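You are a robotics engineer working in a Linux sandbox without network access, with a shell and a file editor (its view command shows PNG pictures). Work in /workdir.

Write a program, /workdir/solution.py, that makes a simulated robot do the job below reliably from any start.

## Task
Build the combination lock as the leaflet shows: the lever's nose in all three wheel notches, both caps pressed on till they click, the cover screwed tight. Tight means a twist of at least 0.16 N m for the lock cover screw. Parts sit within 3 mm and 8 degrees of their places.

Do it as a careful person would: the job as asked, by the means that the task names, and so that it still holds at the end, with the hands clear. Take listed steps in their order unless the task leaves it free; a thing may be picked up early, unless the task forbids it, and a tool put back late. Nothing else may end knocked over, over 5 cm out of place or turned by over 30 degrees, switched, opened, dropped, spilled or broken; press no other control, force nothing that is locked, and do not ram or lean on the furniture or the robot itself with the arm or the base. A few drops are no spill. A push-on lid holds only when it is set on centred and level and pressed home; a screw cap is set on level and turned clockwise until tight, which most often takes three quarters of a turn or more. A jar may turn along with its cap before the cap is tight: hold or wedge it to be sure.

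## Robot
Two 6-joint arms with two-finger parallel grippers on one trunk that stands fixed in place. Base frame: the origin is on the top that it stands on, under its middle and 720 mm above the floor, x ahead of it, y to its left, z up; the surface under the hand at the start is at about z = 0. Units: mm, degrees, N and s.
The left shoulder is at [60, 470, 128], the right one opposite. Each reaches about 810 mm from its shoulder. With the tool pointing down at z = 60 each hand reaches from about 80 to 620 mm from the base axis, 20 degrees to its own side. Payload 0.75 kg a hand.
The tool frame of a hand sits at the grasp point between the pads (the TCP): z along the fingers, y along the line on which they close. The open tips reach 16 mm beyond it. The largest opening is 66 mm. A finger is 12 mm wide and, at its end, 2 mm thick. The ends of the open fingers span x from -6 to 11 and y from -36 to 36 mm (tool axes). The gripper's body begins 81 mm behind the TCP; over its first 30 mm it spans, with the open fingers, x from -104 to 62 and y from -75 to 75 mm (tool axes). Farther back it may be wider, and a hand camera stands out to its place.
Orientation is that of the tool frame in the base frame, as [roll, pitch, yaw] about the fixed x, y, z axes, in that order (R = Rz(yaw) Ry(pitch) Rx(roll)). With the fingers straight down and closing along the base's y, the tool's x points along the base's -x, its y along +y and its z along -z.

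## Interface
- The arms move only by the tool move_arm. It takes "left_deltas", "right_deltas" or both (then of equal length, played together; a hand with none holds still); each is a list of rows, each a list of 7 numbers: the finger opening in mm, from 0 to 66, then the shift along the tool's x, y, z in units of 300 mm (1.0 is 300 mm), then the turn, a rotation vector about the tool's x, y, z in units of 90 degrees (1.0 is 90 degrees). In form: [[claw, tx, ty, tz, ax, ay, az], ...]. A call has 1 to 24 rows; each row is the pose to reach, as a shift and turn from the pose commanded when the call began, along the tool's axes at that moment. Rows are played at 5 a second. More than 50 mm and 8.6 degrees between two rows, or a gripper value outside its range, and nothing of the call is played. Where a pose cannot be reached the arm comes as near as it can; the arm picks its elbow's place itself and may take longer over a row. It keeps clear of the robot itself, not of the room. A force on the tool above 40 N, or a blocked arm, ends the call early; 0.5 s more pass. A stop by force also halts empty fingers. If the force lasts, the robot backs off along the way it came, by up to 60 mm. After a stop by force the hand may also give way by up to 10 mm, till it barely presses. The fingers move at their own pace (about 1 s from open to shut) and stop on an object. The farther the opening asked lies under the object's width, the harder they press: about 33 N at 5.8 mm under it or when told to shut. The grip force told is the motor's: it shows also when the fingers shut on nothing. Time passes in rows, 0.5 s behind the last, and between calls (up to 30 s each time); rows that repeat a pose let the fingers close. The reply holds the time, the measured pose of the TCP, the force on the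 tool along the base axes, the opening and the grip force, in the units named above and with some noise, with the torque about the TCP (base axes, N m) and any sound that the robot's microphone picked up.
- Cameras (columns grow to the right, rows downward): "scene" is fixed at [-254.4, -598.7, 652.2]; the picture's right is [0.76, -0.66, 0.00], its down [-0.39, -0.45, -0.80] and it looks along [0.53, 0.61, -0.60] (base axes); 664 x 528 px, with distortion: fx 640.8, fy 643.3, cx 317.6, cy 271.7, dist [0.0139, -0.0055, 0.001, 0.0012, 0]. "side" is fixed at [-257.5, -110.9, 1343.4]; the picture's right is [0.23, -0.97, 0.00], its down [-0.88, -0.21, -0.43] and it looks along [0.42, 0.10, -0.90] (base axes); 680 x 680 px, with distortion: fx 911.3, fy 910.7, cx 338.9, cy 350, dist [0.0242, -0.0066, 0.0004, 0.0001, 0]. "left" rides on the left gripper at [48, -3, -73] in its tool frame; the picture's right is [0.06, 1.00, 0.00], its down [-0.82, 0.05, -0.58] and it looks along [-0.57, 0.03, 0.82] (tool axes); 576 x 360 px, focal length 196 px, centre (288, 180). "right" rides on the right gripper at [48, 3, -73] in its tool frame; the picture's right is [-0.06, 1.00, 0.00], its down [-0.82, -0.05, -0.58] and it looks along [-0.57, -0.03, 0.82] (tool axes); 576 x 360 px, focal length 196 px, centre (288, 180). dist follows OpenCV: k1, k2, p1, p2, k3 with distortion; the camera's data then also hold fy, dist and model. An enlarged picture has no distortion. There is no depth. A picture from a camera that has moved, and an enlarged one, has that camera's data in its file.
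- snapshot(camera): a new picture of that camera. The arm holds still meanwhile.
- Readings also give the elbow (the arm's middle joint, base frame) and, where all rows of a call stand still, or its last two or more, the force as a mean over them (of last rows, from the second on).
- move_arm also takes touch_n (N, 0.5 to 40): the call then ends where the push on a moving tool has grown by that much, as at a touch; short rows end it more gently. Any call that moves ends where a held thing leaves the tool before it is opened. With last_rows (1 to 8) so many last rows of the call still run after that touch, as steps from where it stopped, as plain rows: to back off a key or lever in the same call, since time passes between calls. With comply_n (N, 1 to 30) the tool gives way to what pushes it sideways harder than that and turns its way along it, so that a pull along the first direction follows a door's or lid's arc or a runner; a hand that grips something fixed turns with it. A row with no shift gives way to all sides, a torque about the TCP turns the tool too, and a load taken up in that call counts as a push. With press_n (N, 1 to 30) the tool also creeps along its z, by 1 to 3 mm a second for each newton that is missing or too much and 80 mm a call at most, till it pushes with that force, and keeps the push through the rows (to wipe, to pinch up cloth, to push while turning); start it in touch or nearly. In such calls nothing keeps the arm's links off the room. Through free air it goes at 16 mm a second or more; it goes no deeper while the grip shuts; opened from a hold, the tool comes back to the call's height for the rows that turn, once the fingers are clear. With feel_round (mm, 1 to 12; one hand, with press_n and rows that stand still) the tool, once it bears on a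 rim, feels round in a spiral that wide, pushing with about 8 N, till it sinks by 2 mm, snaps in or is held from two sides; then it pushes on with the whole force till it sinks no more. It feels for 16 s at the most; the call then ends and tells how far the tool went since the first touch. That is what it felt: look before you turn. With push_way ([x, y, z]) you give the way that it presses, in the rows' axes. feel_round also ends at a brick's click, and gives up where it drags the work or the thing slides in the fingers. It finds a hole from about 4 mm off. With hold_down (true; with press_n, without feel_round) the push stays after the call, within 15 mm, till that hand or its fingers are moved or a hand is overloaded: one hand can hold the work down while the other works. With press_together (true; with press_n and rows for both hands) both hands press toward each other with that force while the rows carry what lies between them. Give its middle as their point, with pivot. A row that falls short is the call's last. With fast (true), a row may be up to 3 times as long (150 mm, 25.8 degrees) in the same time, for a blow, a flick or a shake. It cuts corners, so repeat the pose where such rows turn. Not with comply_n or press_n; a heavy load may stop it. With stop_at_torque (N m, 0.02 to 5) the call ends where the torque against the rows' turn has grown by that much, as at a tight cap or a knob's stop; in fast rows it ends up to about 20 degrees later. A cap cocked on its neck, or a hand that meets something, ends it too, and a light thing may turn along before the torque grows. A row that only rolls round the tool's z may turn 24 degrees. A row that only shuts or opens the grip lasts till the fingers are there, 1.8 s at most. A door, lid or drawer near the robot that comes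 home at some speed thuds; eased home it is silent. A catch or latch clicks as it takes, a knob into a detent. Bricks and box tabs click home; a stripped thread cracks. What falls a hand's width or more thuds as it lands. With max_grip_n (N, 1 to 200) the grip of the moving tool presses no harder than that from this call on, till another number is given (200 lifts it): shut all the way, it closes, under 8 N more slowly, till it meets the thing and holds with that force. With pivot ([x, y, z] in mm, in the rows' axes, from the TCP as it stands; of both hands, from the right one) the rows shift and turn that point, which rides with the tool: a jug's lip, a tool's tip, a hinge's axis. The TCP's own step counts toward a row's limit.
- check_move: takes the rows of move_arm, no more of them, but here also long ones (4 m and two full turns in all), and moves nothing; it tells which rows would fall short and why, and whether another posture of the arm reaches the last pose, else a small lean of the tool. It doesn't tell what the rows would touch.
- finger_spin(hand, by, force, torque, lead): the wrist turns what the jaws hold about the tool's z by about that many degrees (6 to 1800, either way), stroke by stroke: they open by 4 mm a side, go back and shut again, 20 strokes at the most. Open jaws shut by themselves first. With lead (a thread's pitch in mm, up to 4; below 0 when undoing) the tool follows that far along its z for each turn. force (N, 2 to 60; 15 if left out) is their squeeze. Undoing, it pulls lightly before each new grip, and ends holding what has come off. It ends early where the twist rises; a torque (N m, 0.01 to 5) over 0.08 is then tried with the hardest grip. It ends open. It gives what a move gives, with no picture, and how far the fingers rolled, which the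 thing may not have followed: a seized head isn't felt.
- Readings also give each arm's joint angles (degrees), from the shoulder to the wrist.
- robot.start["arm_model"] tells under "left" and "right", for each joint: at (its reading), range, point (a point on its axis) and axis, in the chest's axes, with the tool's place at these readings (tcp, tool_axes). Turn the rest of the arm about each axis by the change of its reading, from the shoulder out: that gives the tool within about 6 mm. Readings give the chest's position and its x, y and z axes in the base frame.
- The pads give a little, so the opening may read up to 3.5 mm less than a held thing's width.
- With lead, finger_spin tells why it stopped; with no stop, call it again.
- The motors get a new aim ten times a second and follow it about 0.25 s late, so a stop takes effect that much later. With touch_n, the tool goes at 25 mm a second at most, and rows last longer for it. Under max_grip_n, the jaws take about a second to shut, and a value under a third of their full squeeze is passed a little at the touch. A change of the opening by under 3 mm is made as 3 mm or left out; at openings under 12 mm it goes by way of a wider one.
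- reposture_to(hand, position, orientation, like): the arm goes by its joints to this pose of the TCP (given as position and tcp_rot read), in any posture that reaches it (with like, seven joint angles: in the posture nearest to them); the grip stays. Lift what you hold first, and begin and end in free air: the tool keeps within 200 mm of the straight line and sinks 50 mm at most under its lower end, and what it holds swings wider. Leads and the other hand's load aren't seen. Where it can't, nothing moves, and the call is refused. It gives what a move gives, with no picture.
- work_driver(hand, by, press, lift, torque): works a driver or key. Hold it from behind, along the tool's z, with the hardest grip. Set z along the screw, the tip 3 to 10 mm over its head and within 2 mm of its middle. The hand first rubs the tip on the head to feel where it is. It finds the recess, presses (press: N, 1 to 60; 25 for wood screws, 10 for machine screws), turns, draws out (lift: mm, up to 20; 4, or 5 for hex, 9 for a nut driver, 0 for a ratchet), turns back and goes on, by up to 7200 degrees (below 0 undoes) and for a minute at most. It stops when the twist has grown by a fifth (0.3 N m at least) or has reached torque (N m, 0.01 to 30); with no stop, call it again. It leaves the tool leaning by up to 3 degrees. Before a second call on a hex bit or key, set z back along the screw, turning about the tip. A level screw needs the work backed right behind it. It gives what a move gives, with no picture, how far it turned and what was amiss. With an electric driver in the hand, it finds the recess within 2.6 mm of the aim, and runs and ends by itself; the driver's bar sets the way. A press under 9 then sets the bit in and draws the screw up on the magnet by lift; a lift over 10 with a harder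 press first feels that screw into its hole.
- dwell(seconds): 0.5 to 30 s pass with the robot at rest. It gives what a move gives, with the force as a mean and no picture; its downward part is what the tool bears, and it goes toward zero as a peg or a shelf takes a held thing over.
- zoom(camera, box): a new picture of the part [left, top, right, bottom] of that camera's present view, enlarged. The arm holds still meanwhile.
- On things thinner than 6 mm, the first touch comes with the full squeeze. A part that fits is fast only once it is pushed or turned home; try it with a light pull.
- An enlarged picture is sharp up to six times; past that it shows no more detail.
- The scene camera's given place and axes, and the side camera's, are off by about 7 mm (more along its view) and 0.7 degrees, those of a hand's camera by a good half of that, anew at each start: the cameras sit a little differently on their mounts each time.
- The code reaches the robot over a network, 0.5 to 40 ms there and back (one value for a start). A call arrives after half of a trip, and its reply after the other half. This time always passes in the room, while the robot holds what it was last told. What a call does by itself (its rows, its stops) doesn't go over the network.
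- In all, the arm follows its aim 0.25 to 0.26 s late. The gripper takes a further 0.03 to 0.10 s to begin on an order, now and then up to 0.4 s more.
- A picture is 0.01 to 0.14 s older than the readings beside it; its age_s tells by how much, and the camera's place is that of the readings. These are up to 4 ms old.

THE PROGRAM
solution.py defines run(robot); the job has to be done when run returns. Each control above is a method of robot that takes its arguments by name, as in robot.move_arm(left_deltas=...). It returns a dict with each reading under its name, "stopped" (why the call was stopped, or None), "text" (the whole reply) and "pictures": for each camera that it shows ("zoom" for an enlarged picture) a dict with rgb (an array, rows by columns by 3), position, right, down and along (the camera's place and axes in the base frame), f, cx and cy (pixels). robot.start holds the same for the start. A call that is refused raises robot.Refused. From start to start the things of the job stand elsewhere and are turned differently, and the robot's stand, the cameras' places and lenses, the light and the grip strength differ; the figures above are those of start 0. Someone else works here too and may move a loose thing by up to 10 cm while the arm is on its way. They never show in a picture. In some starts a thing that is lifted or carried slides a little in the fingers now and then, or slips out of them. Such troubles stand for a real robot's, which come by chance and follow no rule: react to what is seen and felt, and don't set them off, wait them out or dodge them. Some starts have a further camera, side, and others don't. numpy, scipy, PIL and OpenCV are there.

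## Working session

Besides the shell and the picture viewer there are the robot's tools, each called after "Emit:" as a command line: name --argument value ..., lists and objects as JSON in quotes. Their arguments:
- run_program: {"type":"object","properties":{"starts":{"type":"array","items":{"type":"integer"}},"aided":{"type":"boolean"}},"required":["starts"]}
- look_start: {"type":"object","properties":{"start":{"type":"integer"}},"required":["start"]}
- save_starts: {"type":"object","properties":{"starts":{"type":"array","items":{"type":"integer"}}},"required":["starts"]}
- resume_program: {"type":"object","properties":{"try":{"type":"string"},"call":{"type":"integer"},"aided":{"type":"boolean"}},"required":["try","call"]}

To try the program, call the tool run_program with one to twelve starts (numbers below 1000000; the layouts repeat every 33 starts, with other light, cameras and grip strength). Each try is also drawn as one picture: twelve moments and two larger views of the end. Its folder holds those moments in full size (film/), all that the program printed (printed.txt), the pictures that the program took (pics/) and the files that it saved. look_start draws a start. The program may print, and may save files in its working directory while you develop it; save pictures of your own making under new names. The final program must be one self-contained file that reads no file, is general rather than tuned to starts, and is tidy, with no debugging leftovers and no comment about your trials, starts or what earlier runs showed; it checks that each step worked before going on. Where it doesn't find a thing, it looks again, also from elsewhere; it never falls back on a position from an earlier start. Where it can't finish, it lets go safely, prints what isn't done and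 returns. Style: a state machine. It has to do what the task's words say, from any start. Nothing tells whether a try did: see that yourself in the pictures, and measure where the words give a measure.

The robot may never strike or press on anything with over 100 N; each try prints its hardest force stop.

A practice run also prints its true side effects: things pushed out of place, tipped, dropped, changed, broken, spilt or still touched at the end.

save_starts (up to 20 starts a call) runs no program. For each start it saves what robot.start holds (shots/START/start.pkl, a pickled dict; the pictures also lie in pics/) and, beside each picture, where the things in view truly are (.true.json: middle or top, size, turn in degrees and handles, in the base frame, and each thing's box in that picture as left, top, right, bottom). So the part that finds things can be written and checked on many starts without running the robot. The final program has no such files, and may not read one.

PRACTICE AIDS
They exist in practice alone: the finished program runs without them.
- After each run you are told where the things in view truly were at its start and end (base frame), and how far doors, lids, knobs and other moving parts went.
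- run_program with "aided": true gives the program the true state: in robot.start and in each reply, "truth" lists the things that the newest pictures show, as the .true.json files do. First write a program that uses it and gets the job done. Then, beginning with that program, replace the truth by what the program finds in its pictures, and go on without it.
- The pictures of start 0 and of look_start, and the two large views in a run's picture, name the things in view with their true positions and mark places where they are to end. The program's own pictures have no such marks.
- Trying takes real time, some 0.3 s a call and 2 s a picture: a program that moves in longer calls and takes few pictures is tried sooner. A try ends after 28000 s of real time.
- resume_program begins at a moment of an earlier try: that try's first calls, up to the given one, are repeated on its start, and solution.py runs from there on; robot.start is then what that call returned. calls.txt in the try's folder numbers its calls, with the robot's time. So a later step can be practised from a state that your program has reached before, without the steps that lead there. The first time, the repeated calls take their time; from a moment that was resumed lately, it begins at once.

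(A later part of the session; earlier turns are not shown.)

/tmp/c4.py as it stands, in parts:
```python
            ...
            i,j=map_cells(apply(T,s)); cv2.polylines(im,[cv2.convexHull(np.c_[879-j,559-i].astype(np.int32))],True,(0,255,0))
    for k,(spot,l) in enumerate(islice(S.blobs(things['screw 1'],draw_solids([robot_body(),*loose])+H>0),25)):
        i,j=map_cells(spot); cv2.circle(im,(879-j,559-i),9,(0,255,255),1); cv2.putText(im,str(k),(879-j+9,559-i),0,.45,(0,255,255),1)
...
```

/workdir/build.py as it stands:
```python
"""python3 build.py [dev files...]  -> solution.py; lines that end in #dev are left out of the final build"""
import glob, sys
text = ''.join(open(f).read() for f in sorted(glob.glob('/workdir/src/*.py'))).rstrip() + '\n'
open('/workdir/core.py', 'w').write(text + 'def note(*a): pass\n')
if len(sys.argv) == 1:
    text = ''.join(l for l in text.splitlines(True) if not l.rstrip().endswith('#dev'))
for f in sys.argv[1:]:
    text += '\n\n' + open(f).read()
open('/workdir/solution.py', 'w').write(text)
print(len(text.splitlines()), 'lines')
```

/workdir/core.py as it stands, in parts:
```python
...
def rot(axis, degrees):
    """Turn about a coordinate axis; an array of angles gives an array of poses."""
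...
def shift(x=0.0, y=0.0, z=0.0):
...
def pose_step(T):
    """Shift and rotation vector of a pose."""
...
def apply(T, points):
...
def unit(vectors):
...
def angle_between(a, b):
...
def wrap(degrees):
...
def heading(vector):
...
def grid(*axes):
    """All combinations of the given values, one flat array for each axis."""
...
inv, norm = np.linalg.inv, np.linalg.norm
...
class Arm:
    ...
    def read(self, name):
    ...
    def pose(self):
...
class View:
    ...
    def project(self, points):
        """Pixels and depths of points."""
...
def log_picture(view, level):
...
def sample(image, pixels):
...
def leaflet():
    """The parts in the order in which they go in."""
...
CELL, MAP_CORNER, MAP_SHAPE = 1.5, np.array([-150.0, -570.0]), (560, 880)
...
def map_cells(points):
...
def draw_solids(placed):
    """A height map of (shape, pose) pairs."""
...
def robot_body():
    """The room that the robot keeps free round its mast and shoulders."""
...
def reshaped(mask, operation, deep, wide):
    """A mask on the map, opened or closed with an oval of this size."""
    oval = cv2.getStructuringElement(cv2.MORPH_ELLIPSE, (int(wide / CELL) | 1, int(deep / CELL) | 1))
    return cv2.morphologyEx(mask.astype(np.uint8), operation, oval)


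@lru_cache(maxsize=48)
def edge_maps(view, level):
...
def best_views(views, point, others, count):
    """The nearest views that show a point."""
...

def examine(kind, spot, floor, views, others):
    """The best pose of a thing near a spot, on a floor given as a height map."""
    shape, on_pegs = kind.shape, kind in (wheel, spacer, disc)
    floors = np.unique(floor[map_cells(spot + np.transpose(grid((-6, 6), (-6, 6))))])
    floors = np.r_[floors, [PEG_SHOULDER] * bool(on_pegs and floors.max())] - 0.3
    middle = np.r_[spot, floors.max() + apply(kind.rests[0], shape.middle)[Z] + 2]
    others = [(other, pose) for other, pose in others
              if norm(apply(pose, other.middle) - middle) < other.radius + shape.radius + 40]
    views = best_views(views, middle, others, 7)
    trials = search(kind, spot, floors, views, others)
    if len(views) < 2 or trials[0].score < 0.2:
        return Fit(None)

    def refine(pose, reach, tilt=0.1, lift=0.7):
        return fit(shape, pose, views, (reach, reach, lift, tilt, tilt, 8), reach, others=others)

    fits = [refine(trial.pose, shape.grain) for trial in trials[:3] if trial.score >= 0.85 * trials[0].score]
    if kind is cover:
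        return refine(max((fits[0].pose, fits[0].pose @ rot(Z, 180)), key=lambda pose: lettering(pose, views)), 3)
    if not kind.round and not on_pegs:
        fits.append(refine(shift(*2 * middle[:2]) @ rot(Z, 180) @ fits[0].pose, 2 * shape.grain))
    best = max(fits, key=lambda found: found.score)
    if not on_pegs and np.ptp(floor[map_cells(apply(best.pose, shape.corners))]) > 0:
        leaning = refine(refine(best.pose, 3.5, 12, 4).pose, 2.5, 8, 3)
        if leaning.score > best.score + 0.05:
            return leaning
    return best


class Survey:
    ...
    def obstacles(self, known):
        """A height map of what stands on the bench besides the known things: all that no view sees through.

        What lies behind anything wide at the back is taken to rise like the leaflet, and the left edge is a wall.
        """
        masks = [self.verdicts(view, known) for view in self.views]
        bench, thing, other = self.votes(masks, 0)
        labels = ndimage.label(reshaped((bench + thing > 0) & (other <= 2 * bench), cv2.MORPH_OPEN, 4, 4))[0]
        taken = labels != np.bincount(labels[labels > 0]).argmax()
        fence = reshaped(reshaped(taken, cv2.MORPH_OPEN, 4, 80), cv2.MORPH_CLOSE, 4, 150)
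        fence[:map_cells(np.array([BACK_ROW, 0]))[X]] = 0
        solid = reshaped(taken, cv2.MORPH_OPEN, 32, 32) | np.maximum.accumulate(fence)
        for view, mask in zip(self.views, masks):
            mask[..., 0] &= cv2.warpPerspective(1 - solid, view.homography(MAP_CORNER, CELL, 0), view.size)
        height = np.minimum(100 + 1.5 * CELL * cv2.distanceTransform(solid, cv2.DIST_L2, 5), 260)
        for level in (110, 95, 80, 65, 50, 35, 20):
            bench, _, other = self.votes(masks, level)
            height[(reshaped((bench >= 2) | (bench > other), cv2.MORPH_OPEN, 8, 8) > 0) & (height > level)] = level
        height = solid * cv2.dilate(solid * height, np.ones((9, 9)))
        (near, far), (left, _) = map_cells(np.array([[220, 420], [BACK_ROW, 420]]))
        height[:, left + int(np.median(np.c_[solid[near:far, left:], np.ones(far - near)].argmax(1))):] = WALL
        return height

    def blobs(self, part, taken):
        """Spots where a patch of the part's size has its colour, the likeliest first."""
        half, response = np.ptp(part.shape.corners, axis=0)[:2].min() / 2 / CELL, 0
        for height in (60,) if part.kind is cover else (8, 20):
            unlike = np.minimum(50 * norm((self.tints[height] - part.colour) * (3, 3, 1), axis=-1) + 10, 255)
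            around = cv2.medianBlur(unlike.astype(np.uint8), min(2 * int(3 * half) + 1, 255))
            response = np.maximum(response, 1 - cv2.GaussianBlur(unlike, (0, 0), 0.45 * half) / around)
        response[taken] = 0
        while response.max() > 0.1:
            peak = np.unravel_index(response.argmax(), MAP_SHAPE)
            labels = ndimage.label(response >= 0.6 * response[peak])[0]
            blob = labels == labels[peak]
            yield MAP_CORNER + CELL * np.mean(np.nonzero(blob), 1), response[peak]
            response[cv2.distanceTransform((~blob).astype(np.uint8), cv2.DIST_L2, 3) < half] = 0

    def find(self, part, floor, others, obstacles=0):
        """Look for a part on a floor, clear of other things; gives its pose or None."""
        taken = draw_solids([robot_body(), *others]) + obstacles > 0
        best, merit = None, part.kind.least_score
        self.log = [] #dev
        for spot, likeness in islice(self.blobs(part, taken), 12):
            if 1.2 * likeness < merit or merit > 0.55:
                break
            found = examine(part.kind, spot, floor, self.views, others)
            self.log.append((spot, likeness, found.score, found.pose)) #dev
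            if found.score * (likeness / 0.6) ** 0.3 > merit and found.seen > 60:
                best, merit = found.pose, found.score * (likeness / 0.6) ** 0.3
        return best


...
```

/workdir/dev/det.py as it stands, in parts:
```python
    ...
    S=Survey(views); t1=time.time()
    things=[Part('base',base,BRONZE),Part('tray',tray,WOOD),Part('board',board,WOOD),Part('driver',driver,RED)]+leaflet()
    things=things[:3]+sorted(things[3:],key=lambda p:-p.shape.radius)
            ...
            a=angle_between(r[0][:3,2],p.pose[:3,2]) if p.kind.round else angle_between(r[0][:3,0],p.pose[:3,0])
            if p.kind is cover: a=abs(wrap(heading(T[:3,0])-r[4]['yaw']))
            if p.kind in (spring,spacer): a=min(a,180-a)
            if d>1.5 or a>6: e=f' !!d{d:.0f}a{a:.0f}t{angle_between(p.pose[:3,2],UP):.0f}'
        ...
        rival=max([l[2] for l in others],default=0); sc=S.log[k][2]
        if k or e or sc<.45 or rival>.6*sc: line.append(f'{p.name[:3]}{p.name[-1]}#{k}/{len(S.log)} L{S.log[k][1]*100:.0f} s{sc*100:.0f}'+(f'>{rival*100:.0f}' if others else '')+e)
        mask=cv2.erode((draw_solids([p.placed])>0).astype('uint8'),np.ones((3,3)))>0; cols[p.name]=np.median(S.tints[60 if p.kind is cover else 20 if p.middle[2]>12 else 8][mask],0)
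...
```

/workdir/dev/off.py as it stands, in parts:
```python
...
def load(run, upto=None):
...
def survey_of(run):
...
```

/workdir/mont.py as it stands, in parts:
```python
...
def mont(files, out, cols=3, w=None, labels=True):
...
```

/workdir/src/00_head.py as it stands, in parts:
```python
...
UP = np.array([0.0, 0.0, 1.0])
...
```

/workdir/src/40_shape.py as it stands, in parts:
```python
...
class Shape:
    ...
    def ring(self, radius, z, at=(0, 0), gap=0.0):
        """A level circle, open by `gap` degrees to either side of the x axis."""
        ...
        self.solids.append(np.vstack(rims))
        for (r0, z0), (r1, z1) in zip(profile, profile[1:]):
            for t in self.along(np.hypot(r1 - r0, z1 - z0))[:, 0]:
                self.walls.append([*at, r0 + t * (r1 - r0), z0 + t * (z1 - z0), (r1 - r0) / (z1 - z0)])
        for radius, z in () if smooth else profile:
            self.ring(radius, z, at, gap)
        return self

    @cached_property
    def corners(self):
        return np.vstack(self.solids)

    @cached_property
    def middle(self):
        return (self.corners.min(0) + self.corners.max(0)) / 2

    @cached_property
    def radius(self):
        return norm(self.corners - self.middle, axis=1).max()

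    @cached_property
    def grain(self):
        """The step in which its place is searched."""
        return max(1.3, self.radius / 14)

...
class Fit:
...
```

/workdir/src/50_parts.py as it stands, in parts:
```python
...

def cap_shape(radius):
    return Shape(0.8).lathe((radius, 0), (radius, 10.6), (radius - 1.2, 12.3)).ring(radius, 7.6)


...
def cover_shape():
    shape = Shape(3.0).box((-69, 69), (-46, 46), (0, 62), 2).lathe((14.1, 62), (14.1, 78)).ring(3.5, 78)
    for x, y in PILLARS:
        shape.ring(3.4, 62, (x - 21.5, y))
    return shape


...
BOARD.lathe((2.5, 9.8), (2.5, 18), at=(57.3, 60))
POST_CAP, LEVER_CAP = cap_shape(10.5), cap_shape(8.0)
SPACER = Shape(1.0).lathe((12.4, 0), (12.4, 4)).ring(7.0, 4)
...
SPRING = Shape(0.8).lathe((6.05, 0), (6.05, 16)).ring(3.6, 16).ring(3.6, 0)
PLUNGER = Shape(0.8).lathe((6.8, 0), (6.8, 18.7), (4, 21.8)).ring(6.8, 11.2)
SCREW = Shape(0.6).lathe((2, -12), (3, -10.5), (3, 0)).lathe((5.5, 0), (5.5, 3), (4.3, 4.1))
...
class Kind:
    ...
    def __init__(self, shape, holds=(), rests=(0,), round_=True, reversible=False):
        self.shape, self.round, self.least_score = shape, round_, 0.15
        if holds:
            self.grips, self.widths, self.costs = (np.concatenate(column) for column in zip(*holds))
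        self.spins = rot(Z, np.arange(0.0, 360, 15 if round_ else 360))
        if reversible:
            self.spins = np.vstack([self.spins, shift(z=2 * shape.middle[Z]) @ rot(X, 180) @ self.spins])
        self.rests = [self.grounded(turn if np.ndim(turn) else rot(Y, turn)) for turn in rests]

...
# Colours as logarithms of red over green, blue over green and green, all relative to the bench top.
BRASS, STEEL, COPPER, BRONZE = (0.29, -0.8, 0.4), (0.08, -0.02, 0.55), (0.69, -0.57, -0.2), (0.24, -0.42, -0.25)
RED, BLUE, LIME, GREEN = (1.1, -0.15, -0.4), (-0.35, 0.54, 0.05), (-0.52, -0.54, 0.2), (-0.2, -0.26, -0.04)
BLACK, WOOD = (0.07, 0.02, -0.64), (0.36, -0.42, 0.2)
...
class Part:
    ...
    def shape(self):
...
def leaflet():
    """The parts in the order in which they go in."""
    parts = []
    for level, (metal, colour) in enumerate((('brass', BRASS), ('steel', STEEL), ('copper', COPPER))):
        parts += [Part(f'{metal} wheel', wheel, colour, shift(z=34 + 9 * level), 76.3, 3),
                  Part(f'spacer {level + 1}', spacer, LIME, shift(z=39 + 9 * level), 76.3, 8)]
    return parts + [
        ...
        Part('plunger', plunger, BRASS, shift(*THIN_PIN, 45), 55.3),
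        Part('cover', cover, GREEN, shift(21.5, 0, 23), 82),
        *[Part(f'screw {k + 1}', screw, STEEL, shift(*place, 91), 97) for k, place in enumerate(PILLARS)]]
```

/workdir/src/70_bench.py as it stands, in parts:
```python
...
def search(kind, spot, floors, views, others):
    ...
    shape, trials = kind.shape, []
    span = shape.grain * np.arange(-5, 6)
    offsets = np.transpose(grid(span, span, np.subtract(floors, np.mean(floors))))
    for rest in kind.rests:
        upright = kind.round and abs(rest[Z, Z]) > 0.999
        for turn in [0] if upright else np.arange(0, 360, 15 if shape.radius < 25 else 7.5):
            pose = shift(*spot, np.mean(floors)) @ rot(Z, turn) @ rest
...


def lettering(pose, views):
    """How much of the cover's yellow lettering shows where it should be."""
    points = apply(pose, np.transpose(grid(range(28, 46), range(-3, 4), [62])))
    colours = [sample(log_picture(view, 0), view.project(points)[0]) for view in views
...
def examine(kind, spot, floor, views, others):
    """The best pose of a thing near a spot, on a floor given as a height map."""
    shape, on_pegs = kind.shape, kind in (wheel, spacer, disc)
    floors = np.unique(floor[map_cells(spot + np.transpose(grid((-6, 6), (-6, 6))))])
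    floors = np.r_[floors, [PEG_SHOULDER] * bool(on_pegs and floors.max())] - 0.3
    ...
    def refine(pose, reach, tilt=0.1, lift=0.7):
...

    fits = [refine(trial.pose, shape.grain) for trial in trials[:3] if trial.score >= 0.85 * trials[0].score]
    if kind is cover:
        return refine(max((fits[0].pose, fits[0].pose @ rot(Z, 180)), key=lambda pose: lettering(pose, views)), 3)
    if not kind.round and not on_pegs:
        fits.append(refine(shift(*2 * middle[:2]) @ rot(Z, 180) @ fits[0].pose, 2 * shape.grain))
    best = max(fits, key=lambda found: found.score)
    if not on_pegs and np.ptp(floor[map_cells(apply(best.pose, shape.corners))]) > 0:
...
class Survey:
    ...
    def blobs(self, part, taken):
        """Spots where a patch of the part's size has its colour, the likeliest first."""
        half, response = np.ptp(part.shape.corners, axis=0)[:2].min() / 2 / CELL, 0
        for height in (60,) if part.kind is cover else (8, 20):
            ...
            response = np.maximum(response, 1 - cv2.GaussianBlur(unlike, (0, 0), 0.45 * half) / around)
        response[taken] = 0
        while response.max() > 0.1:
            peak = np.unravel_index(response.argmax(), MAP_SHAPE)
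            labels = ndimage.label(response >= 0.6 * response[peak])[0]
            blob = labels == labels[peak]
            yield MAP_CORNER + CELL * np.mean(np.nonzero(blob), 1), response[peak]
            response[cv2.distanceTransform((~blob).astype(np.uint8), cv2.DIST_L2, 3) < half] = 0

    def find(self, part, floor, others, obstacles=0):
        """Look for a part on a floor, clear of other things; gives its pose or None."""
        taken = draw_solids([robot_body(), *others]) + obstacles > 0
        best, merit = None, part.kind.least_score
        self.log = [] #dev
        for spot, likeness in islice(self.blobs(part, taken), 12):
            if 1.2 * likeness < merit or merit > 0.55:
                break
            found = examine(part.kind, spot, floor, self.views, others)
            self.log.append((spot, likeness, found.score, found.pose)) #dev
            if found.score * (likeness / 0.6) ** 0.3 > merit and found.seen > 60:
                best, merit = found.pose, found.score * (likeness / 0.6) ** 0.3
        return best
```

View /workdir/pics/m1.png

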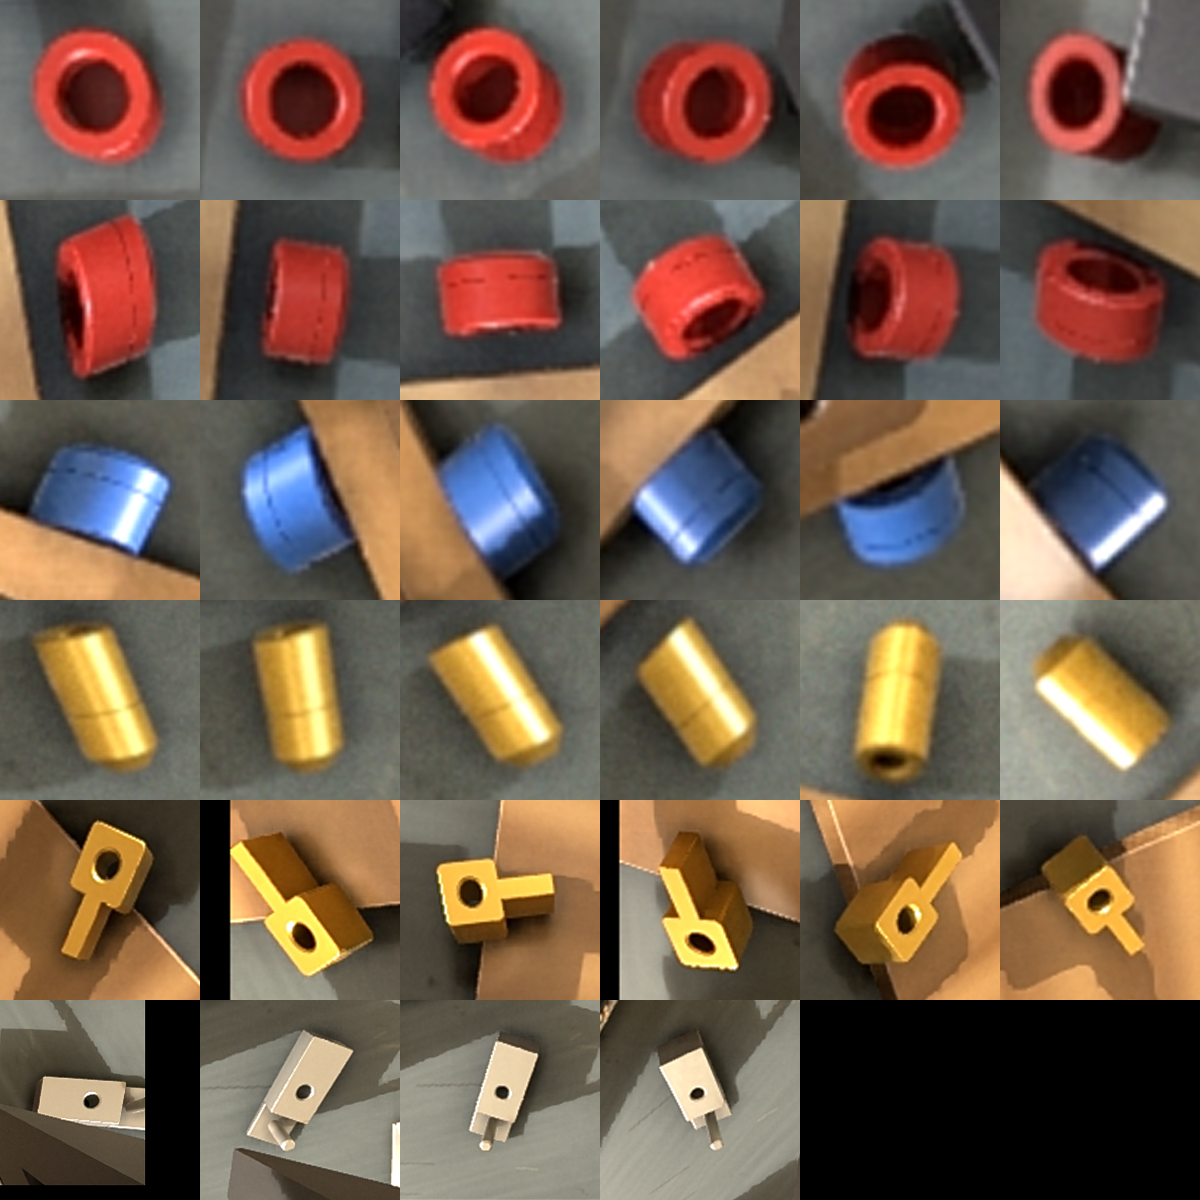

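```bash
cd /workdir && cat > /tmp/c6.py <<'EOF'
from dev.off import *
ims=[]
for run in ('026_start21','008_start9'):
    arms,views,truth=survey_of(run); R=pickle.load(open(f'/tmp/ref_{run}.pkl','rb')); T=R['cover'][0]
    for v in best_views(views,apply(T,(40,0,63)),[],2):
        y,x=np.mgrid[50:-50:-.25,-75:75:.25]; px=v.project(apply(T,np.c_[x.ravel(),y.ravel(),62+0*x.ravel()]))[0].reshape(*x.shape,2).astype('float32')
        im=cv2.remap(v.rgb[...,::-1],px,None,cv2.INTER_CUBIC); im[::40,::4]=255; im[::4,20::40]=255; im[200]=(0,0,255); im[:,300]=(0,0,255); ims.append(im)
mont(ims,'pics/m1.png',2)
EOF
./py -W ignore /tmp/c6.py
```

```text
(no output)
```

View /workdir/pics/m1.png

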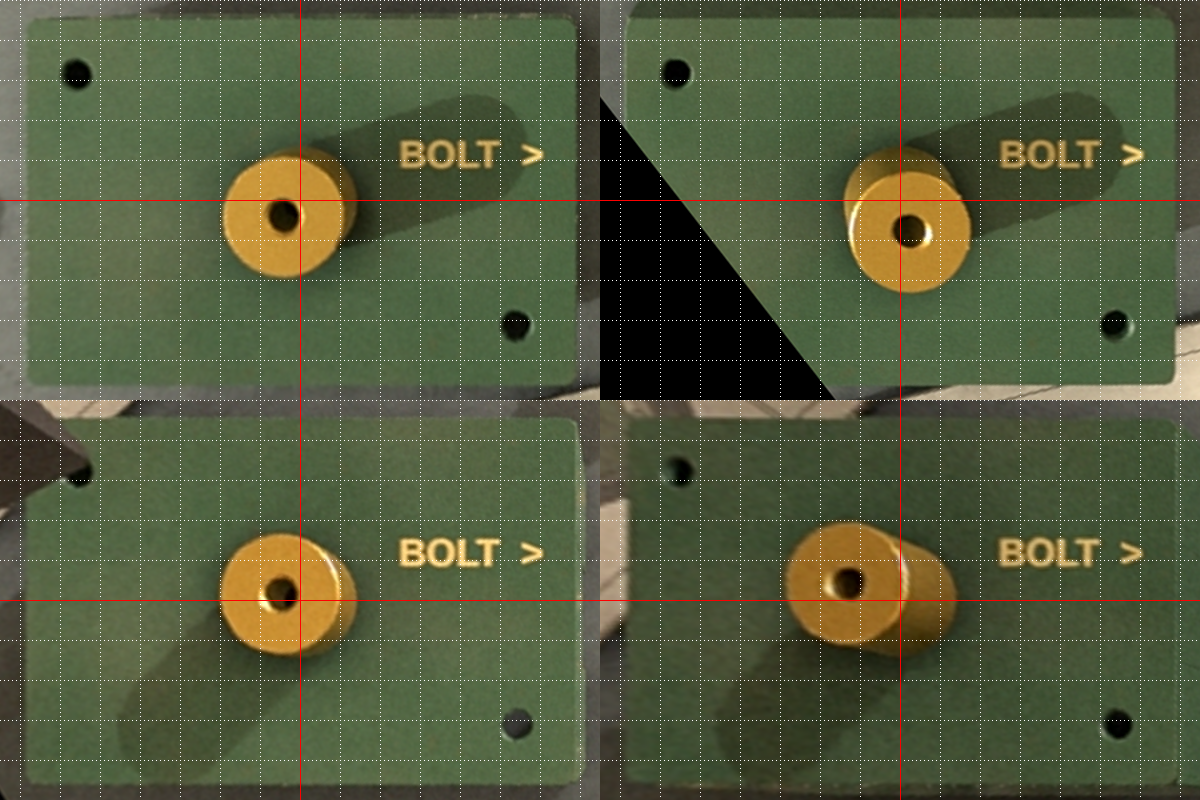

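```bash
cd /workdir && python3 - <<'EOF'
def sub(f,*pairs):
    s=open(f).read()
    for a,b in pairs:
        assert a in s,(f,a); s=s.replace(a,b)
    open(f,'w').write(s)
open('/workdir/dev/ed.py','w').write('''def sub(f,*pairs):
    s=open(f).read()
    for a,b in pairs:
        assert a in s,(f,a); s=s.replace(a,b)
    open(f,'w').write(s)
def cut(f,a,b,new):
    s=open(f).read(); i=s.index(a); j=s.index(b,i) if b else len(s); open(f,'w').write(s[:i]+new+s[j:])
''')
sub('src/50_parts.py',("(x - 21.5, y)","(x - 22, y)"),("shift(21.5, 0, 23)","shift(22, 0, 23)"),
 ("def cap_shape(radius):","def cap_shape(radius, bore):"),(".ring(radius, 7.6)",".ring(radius, 7.6).ring(bore, 0)"),("cap_shape(10.5), cap_shape(8.0)","cap_shape(10.5, 6.5), cap_shape(8.0, 4.0)"),
 (".ring(6.8, 11.2)",".ring(6.8, 11.2).ring(3.5, 0)"),("(0.08, -0.02, 0.55)","(0.08, -0.02, 1.0)"))
sub('src/40_shape.py',("        return max(1.3, self.radius / 14)","        return max(1.3, min(self.radius / 14, self.breadth / 10))"),
 ('''    @cached_property
    def grain''','''    @cached_property
    def breadth(self):
        return np.ptp(self.corners, axis=0)[:2].min()

    @cached_property
    def grain'''))
from dev.ed import cut
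sub('src/70_bench.py',("grid(range(28, 46), range(-3, 4), [62])","grid(range(28, 50), range(8, 16), [62])"),
 ("np.arange(0, 360, 15 if shape.radius < 25 else 7.5)","np.arange(0, 360, min(15, 120 * shape.grain / shape.radius))"),
 ("half, response = np.ptp(part.shape.corners, axis=0)[:2].min() / 2 / CELL, 0","half, response = part.shape.breadth / 2 / CELL, 0"),
 ("        response[taken] = 0\n        while response.max() > 0.1:","        response[taken] = 0\n        least = max(0.3 * response.max(), 0.04)\n        while response.max() > least:"),
 ('''    fits = [refine(trial.pose, shape.grain) for trial in trials[:3] if trial.score >= 0.85 * trials[0].score]
''','''    starts = []
    for trial in trials:
        if trial.score > 0.8 * trials[0].score and all(norm(pose_step(inv(pose) @ trial.pose)[3:]) > 20 for pose in starts):
            starts.append(trial.pose)
    fits = [refine(pose, 1.2 * shape.grain) for pose in starts[:4]]
'''),
 ('''    if not kind.round and not on_pegs:
        fits.append(refine(shift(*2 * middle[:2]) @ rot(Z, 180) @ fits[0].pose, 2 * shape.grain))
''',''),
 ("    span = shape.grain * np.arange(-5, 6)","    span = shape.grain * np.arange(-6, 7)"),
 ("grid((-6, 6), (-6, 6))","grid((-8, 8), (-8, 8))"))
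cut('src/70_bench.py',"    def find(",None,'''    def find(self, part, floor, others, obstacles=0):
        """Look for a part on a floor, clear of other things; gives its pose or None."""
        taken = cv2.dilate((draw_solids([robot_body(), *others]) > 0).astype(np.uint8), np.ones((7, 7)))
        taken |= cv2.dilate(np.broadcast_to(obstacles > 0, MAP_SHAPE).astype(np.uint8), np.ones((9, 9)))
        taken[:map_cells(np.zeros(2))[X]] = 1
        best = Fit(None, 0.22)
        self.log = [] #dev
        for spot in islice(self.blobs(part, taken > 0), 8):
            found = examine(part.kind, spot, floor, self.views, others)
            self.log.append((spot, self.like, found.score, found.pose)) #dev
            if found.score > best.score and found.seen > 60:
                best = found
            if best.score > 0.52:
                break
        return best.pose


''')
sub('src/70_bench.py',("            yield MAP_CORNER + CELL * np.mean(np.nonzero(blob), 1), response[peak]\n","            self.like = response[peak] #dev\n            yield MAP_CORNER + CELL * np.mean(np.nonzero(blob), 1)\n"))
sub('src/50_parts.py',("self.shape, self.round, self.least_score = shape, round_, 0.15","self.shape, self.round = shape, round_"))
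sub('dev/det.py',("Part('tray',tray,WOOD),Part('board',board,WOOD)","Part('board',board,WOOD),Part('tray',tray,WOOD)"),
 ("if p.kind is cover: a=abs(wrap(heading(T[:3,0])-r[4]['yaw']))","if p.kind is cover: a=abs(wrap(heading(T[:3,0])-r[4]['yaw']))\n            if p.kind.round and r[4]['tilt'] in (0,180): a=abs(angle_between(T[:3,2],UP)-r[4]['tilt']); d=d*(d>3.5)"),
 ("if k or e or sc<.45 or rival>.6*sc:","if k>1 or e or rival>.7*sc or (p.kind is driver):"))
EOF
python3 build.py; (./py -W ignore dev/det.py 026_start10 008_start8 026_start5 008_start3 > /tmp/o0 2>&1 & ./py -W ignore dev/det.py 026_start21 008_start19 026_start16 008_start9 > /tmp/o1 2>&1; wait; cat /tmp/o0 /tmp/o1)
```

```text
1490 lines
026_start10 47s drir#0/1 L66 s61 | bolt#5/6 L43 s60>27 | sprg#1/8 L50 s33>32 !!d416a90t90 | scr1#4/8 L44 s27>25 !!d555a142t76 | scr2#7/8 L38 s38>25
008_start8 42s drir#0/1 L61 s60 | bolt#1/2 L48 s62>17 !!d10a11t13 | levp#0/1 L77 s53 !!d0a180t180 | sprg#1/8 L48 s37>24 !!d617a0t90 | scr1#4/8 L26 s38>25 | scr2#7/8 L24 s38>25 !!d205a82t76
026_start5 55s drir#0/1 L62 s52 | bolt#4/8 L30 s50>26 | sprg#5/6 L27 s58>22 | scr1#7/8 L25 s34>25 | scr2#5/8 L28 s25>24 !!d367a152t76
008_start3 52s drir#0/1 L67 s60 | bolt#3/8 L48 s34>26 !!d3a0t0 | sprg#4/5 L36 s53>28 !!d288a65t90 | scr1#4/8 L36 s37>25 !!d120a102t76 | scr2#7/8 L28 s41>25
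026_start21 44s drir#0/1 L64 s60 | bolt#4/5 L40 s58>21 | posp#6/8 L21 s29>27 !!d632a90t90 | sprg#1/8 L49 s26>26 !!d551a90t90 | scr1#4/8 L40 s45>32 | scr2#5/8 L32 s32>26 !!d258a100t76
008_start19 72s drir#0/1 L63 s59 | levr#0/8 L68 s45>39 | sprg#7/8 L26 s53>29 | scr1#4/8 L39 s50>33 | scr2#6/8 L22 s33>29
026_start16 40s drir#0/1 L68 s54 | bolt#4/5 L53 s53>21 | sprg#6/8 L43 s38>32 !!d579a90t90 | scr1#7/8 L37 s29>23 !!d381a140t76 | scr2#6/8 L39 s23>22 !!d348a132t76
008_start9 60s drir#0/1 L61 s56 | bolt#4/8 L42 s46>22 | levr#0/8 L81 s48>34 | sprg#7/8 L34 s55>34 | scr1#5/8 L39 s24>24 !!d122a146t76 | scr2#6/8 L33 s24>23 !!d260a46t76
```

```bash
cd /workdir && sed -i 's/draw_solids(\[robot_body(),\*loose\])+H>0),25/TK),14/; s/^    for k,(spot,l) in enumerate/    TK=(cv2.dilate((draw_solids([robot_body(),*loose])>0).astype("uint8"),np.ones((7,7)))|cv2.dilate((H>0).astype("uint8"),np.ones((9,9))))>0; TK[:100]=1\n    for k,spot in enumerate/' /tmp/c4.py && ./py -W ignore /tmp/c4.py 026_start10 008_start8 026_start21 026_start16
```

```text
(no output)
```

View /workdir/pics/m1.png

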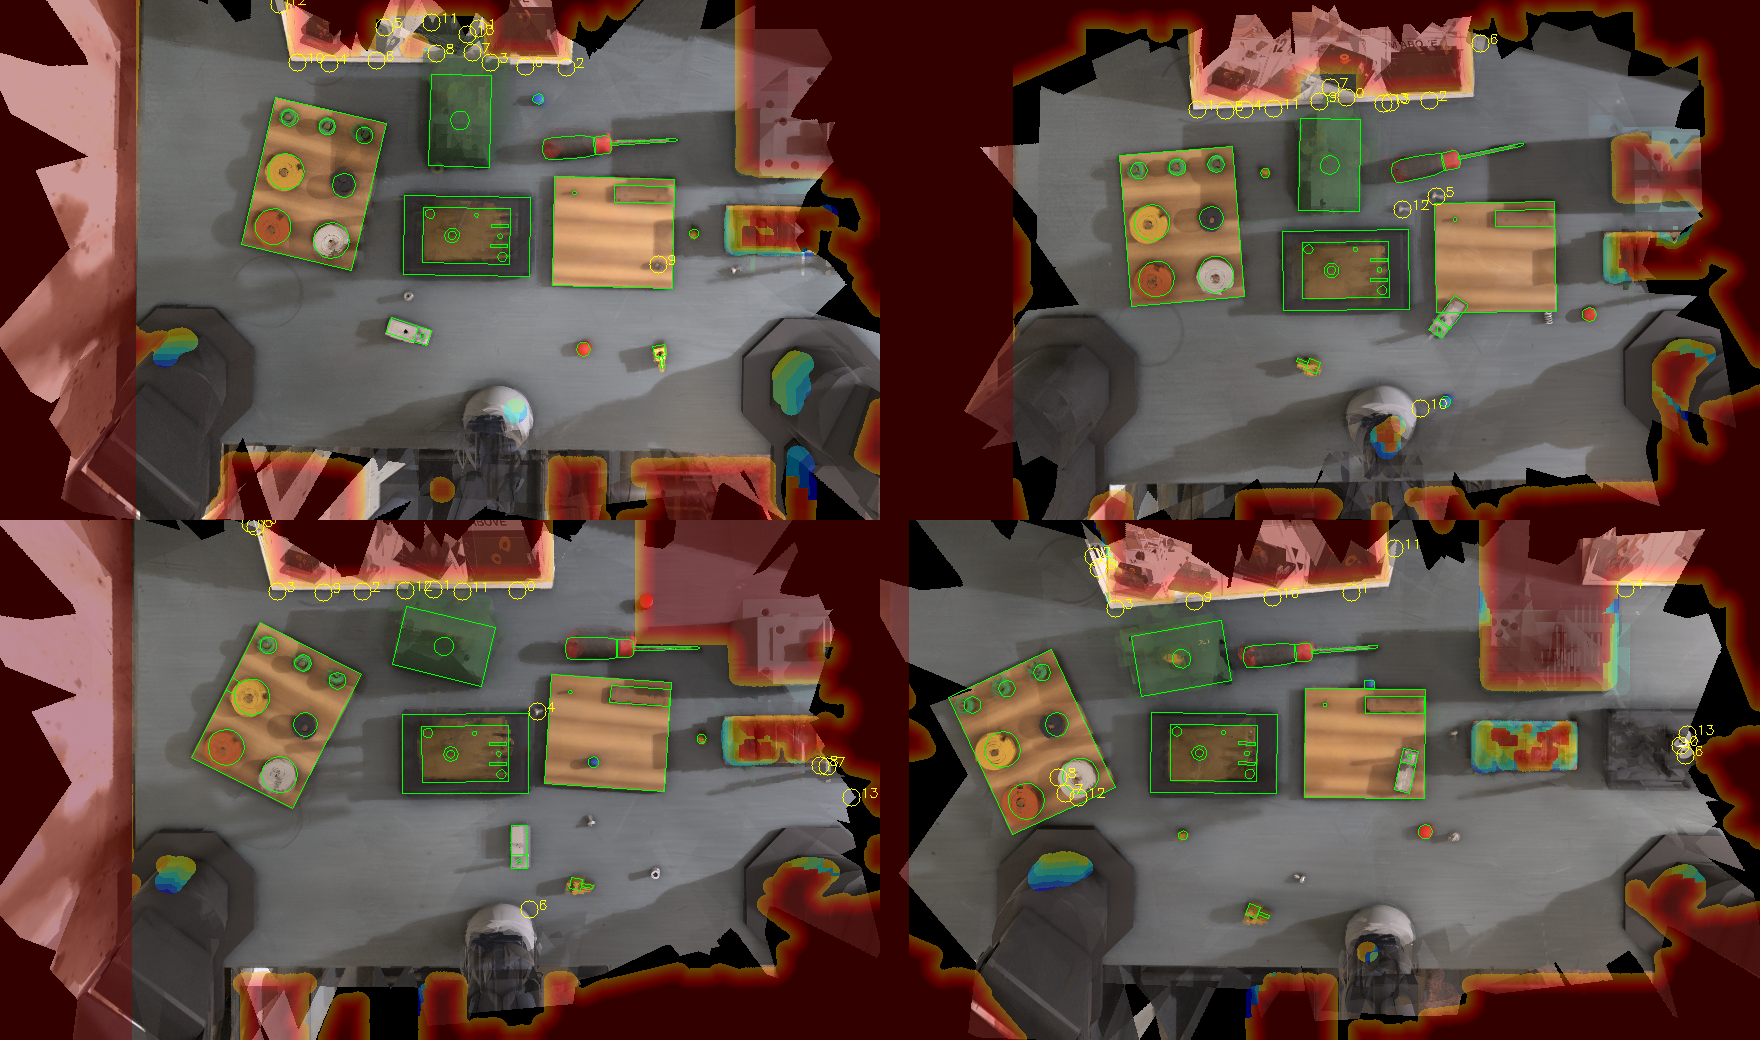

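```bash
cd /workdir && python3 - <<'EOF'
from dev.ed import *
f='src/70_bench.py'
cut(f,"    def blobs(","    def find(",'''    def blobs(self, part, taken):
        """Spots where a patch of the part's size has its colour, the likeliest first."""
        half, response = part.shape.breadth / 2 / CELL, 0
        for height in (60,) if part.kind is cover else (8, 20):
            unlike = np.minimum(50 * norm((self.tints[height] - part.colour) * (3, 3, 1), axis=-1) + 10, 255)
            around = cv2.medianBlur(unlike.astype(np.uint8), min(2 * int(3 * half) + 1, 255))
            response = np.maximum(response, 1 - cv2.GaussianBlur(unlike, (0, 0), 0.45 * half) / around)
        peaks = np.argwhere((response == ndimage.maximum_filter(response, int(2 * half))) & (response > 0.04) & ~taken)
        for peak in sorted(map(tuple, peaks), key=lambda peak: -response[peak]):
            if not taken[peak]:
                labels = ndimage.label(response >= 0.6 * response[peak])[0]
                blob = labels == labels[peak]
                cells = np.argwhere(blob)
                if np.ptp(cells, axis=0).max() * CELL < 2 * part.shape.radius + 12 and taken[blob].mean() < 0.3:
                    self.like = response[peak] #dev
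                    yield MAP_CORNER + CELL * cells.mean(0)
                taken = taken | blob

''')
sub(f,("        fence = reshaped(reshaped(taken, cv2.MORPH_OPEN, 4, 80), cv2.MORPH_CLOSE, 4, 150)\n","        taken &= footprints(known, 6) == 0\n        fence = reshaped(taken, cv2.MORPH_OPEN, 4, 80)\n"),
 ("| np.maximum.accumulate(fence)","| reshaped(np.maximum.accumulate(fence), cv2.MORPH_CLOSE, 1, 120)"),
 ('''        taken = cv2.dilate((draw_solids([robot_body(), *others]) > 0).astype(np.uint8), np.ones((7, 7)))
        taken |= cv2.dilate(np.broadcast_to(obstacles > 0, MAP_SHAPE).astype(np.uint8), np.ones((9, 9)))
        taken[:map_cells(np.zeros(2))[X]] = 1
''','''        taken = footprints([robot_body(), *others], 3) + obstacles > 0
        taken[:map_cells(np.zeros(2))[X]] = True
'''),("self.blobs(part, taken > 0)","self.blobs(part, taken)"),
 ("@lru_cache(maxsize=48)",'''def footprints(placed, grow):
    return reshaped(draw_solids(placed) > 0, cv2.MORPH_DILATE, 2 * grow + 1, 2 * grow + 1)


@lru_cache(maxsize=48)'''),
 ("opened or closed with","opened, closed or grown with"),
 ("def examine(",'''def hollowness(shape, pose, views, others):
    """Above zero if a part's bore shows where it should be, below zero if it shows at the other end."""
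    around = np.c_[rot(Z, np.arange(0, 360, 30))[:, :2, X], np.zeros(12)]
    votes = [0.0]
    for view, (height, sign) in product(views, ((-0.6, 1), (2 * shape.middle[Z] + 0.6, -1))):
        centre = apply(pose, (0, 0, height))
        facing = -sign * pose[:3, Z] @ unit(view.eye - centre)
        if facing > 0.3 and best_views([view], centre, others, 1):
            bore, rim = (np.median(sample(log_picture(view, 0), view.project(
                apply(pose, share * shape.breadth * around + (0, 0, height)))[0]).max(-1)) for share in (0.12, 0.39))
            votes.append(sign * facing * (rim - bore - 0.35))
    return sum(votes)


def examine('''))
EOF
python3 build.py; cat > /tmp/c7.py <<'EOF'
from dev.off import *
import core
for run in RUNS:
    arms,views,truth=survey_of(run); R=pickle.load(open(f'/tmp/ref_{run}.pkl','rb')); line=[]
    for p in leaflet():
        if p.kind in (post_cap,lever_cap,plunger):
            T=R[p.name][0]; t=R[p.name][4]['tilt']; a=angle_between(T[:3,2],UP)
            if t in (0,180) and abs(a-t)>90: T=T@shift(z=2*p.shape.middle[2])@rot(X,180)
            vs=best_views(views,apply(T,p.shape.middle),[],7)
            line.append(f'{p.name[-5:]} t{t} '+' '.join('%.1f'%hollowness(p.shape,T,[v],[]) for v in vs))
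    print(run[4:],' | '.join(line))
EOF
./py -W ignore /tmp/c7.py
```

```text
1509 lines
start2 t cap t0 0.3 0.4 0.3 0.4 0.4 0.4 0.3 | r cap t0 0.4 0.4 0.4 0.3 0.3 0.3 0.3 | unger t0 0.3 0.6 0.4 0.3 0.3
start4 t cap t0 0.3 0.4 0.3 0.3 0.3 0.3 0.3 | r cap t0 0.4 0.0 0.4 0.4 0.4 0.4 0.4 | unger t0 0.5 0.7 0.4 0.6 0.0 0.6 0.4
start5 t cap t0 0.4 0.4 0.4 0.3 0.3 0.4 0.3 | r cap t0 0.4 0.4 0.4 0.4 0.4 0.3 0.3 | unger t0 0.5 0.5 0.4 0.4 0.5 0.4 0.3
start6 t cap t0 0.3 0.3 0.3 0.3 | r cap t0 0.4 0.4 0.4 0.3 0.3 0.3 0.3 | unger t0 0.6 0.5 0.6 0.6 0.4
start10 t cap t0 0.4 0.3 0.4 0.3 0.3 0.3 0.3 | r cap t0 0.3 0.4 0.3 0.4 0.4 0.2 | unger t0 1.1 1.1 0.8 0.7 0.7 1.0 0.8
start12 t cap t0 0.3 0.4 0.3 0.0 0.3 0.3 0.3 | r cap t0 0.6 0.5 0.5 0.5 0.5 0.5 0.5 | unger t0 0.6 0.6 0.4 0.3 0.4 0.4 0.3
start14 t cap t0 0.3 0.4 0.3 0.3 0.3 | r cap t0 0.4 0.4 0.4 0.3 0.4 0.3 | unger t0 0.6 0.5 0.7 0.5 0.4 0.0 0.3
start15 t cap t0 0.4 0.3 0.4 0.4 0.3 0.4 0.3 | r cap t0 0.3 0.4 0.4 0.3 0.4 0.3 0.3 | unger t0 0.5 0.5 0.5 0.5 0.5 0.3
start16 t cap t0 0.4 0.3 0.0 0.3 0.3 0.3 0.3 | r cap t90 0.0 0.0 -0.1 0.0 0.0 -0.3 -0.2 | unger t0 0.7 0.8 0.6 0.8 0.7 0.6 0.4
start17 t cap t0 0.4 0.3 0.3 0.3 0.4 0.4 0.3 | r cap t0 0.3 0.4 0.3 0.3 0.3 | unger t0 0.8 0.7 0.6 0.7 0.6 0.4
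start18 t cap t0 0.3 0.3 0.3 0.3 0.3 0.3 0.2 | r cap t0 0.4 0.4 0.4 0.4 0.3 0.3 0.3 | unger t0 0.8 0.8 0.7 0.9 0.9 0.5 0.0
start21 t cap t0 0.4 0.4 0.3 | r cap t0 0.4 0.0 0.4 0.4 0.3 0.3 | unger t0 0.9 0.7 0.9 0.6 0.8
start0 t cap t0 0.4 0.3 0.4 0.3 0.4 0.4 0.3 | r cap t0 0.4 0.4 0.4 0.4 0.4 0.4 0.3 | unger t0 0.7 0.5 0.6 0.4 0.3 0.3 0.3
start1 t cap t90 0.0 0.1 0.0 0.0 -0.1 0.0 0.0 | r cap t0 0.4 0.4 0.4 0.4 0.4 0.3 0.3 | unger t0 0.5 0.7 0.0 0.5 0.6 0.3 0.3
start3 t cap t0 0.4 0.3 0.3 0.3 0.3 0.3 | r cap t0 0.4 0.4 0.4 0.4 0.4 0.4 | unger t0 0.3 0.5 0.4 0.4 0.3 0.2
start7 t cap t0 0.4 0.4 0.3 0.3 0.4 0.3 0.3 | r cap t0 0.4 0.4 0.3 0.4 0.3 0.3 0.2 | unger t0 0.7 0.7 0.7 0.7 0.6 0.6 0.5
start8 t cap t0 0.4 0.4 0.4 0.4 0.3 | r cap t0 0.3 0.4 0.4 0.0 0.3 0.4 0.3 | unger t0 0.6 0.7 0.6 0.8 0.6 0.5 0.6
start9 t cap t0 0.4 0.4 0.3 0.3 0.4 0.3 0.3 | r cap t0 0.4 0.4 0.4 0.4 0.3 0.0 0.3 | unger t0 0.6 0.7 0.5 0.6 0.4 0.4 0.4
start11 t cap t0 0.4 0.4 0.3 0.3 0.3 0.3 0.3 | r cap t0 0.4 0.3 0.4 0.3 0.3 0.3 0.2 | unger t0 0.5 0.8 0.7 0.6 0.7 0.6 0.5
start13 t cap t0 0.3 0.4 0.3 0.4 0.4 0.3 0.3 | r cap t0 0.4 0.4 0.3 0.4 0.4 0.3 0.3 | unger t0 0.6 0.5 0.6 0.6 0.6 0.4 0.6
start19 t cap t0 0.4 0.3 0.4 0.4 0.3 0.3 0.3 | r cap t0 0.4 0.4 0.4 0.4 0.3 0.3 | unger t90 0.0 0.0 0.0 0.0 0.0 0.0 -0.1
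start20 t cap t180 0.6 0.6 0.6 0.5 0.7 0.6 0.3 | r cap t0 0.4 0.4 0.3 0.5 0.4 0.4 | unger t0 0.9 0.9 0.9 0.7 0.9 0.5
start22 t cap t0 0.4 0.4 0.4 0.3 0.3 | r cap t0 0.3 0.4 0.3 0.3 0.3 0.3 0.3 | unger t0 0.7 0.8 0.7 0.7 0.6 0.7 0.6
```

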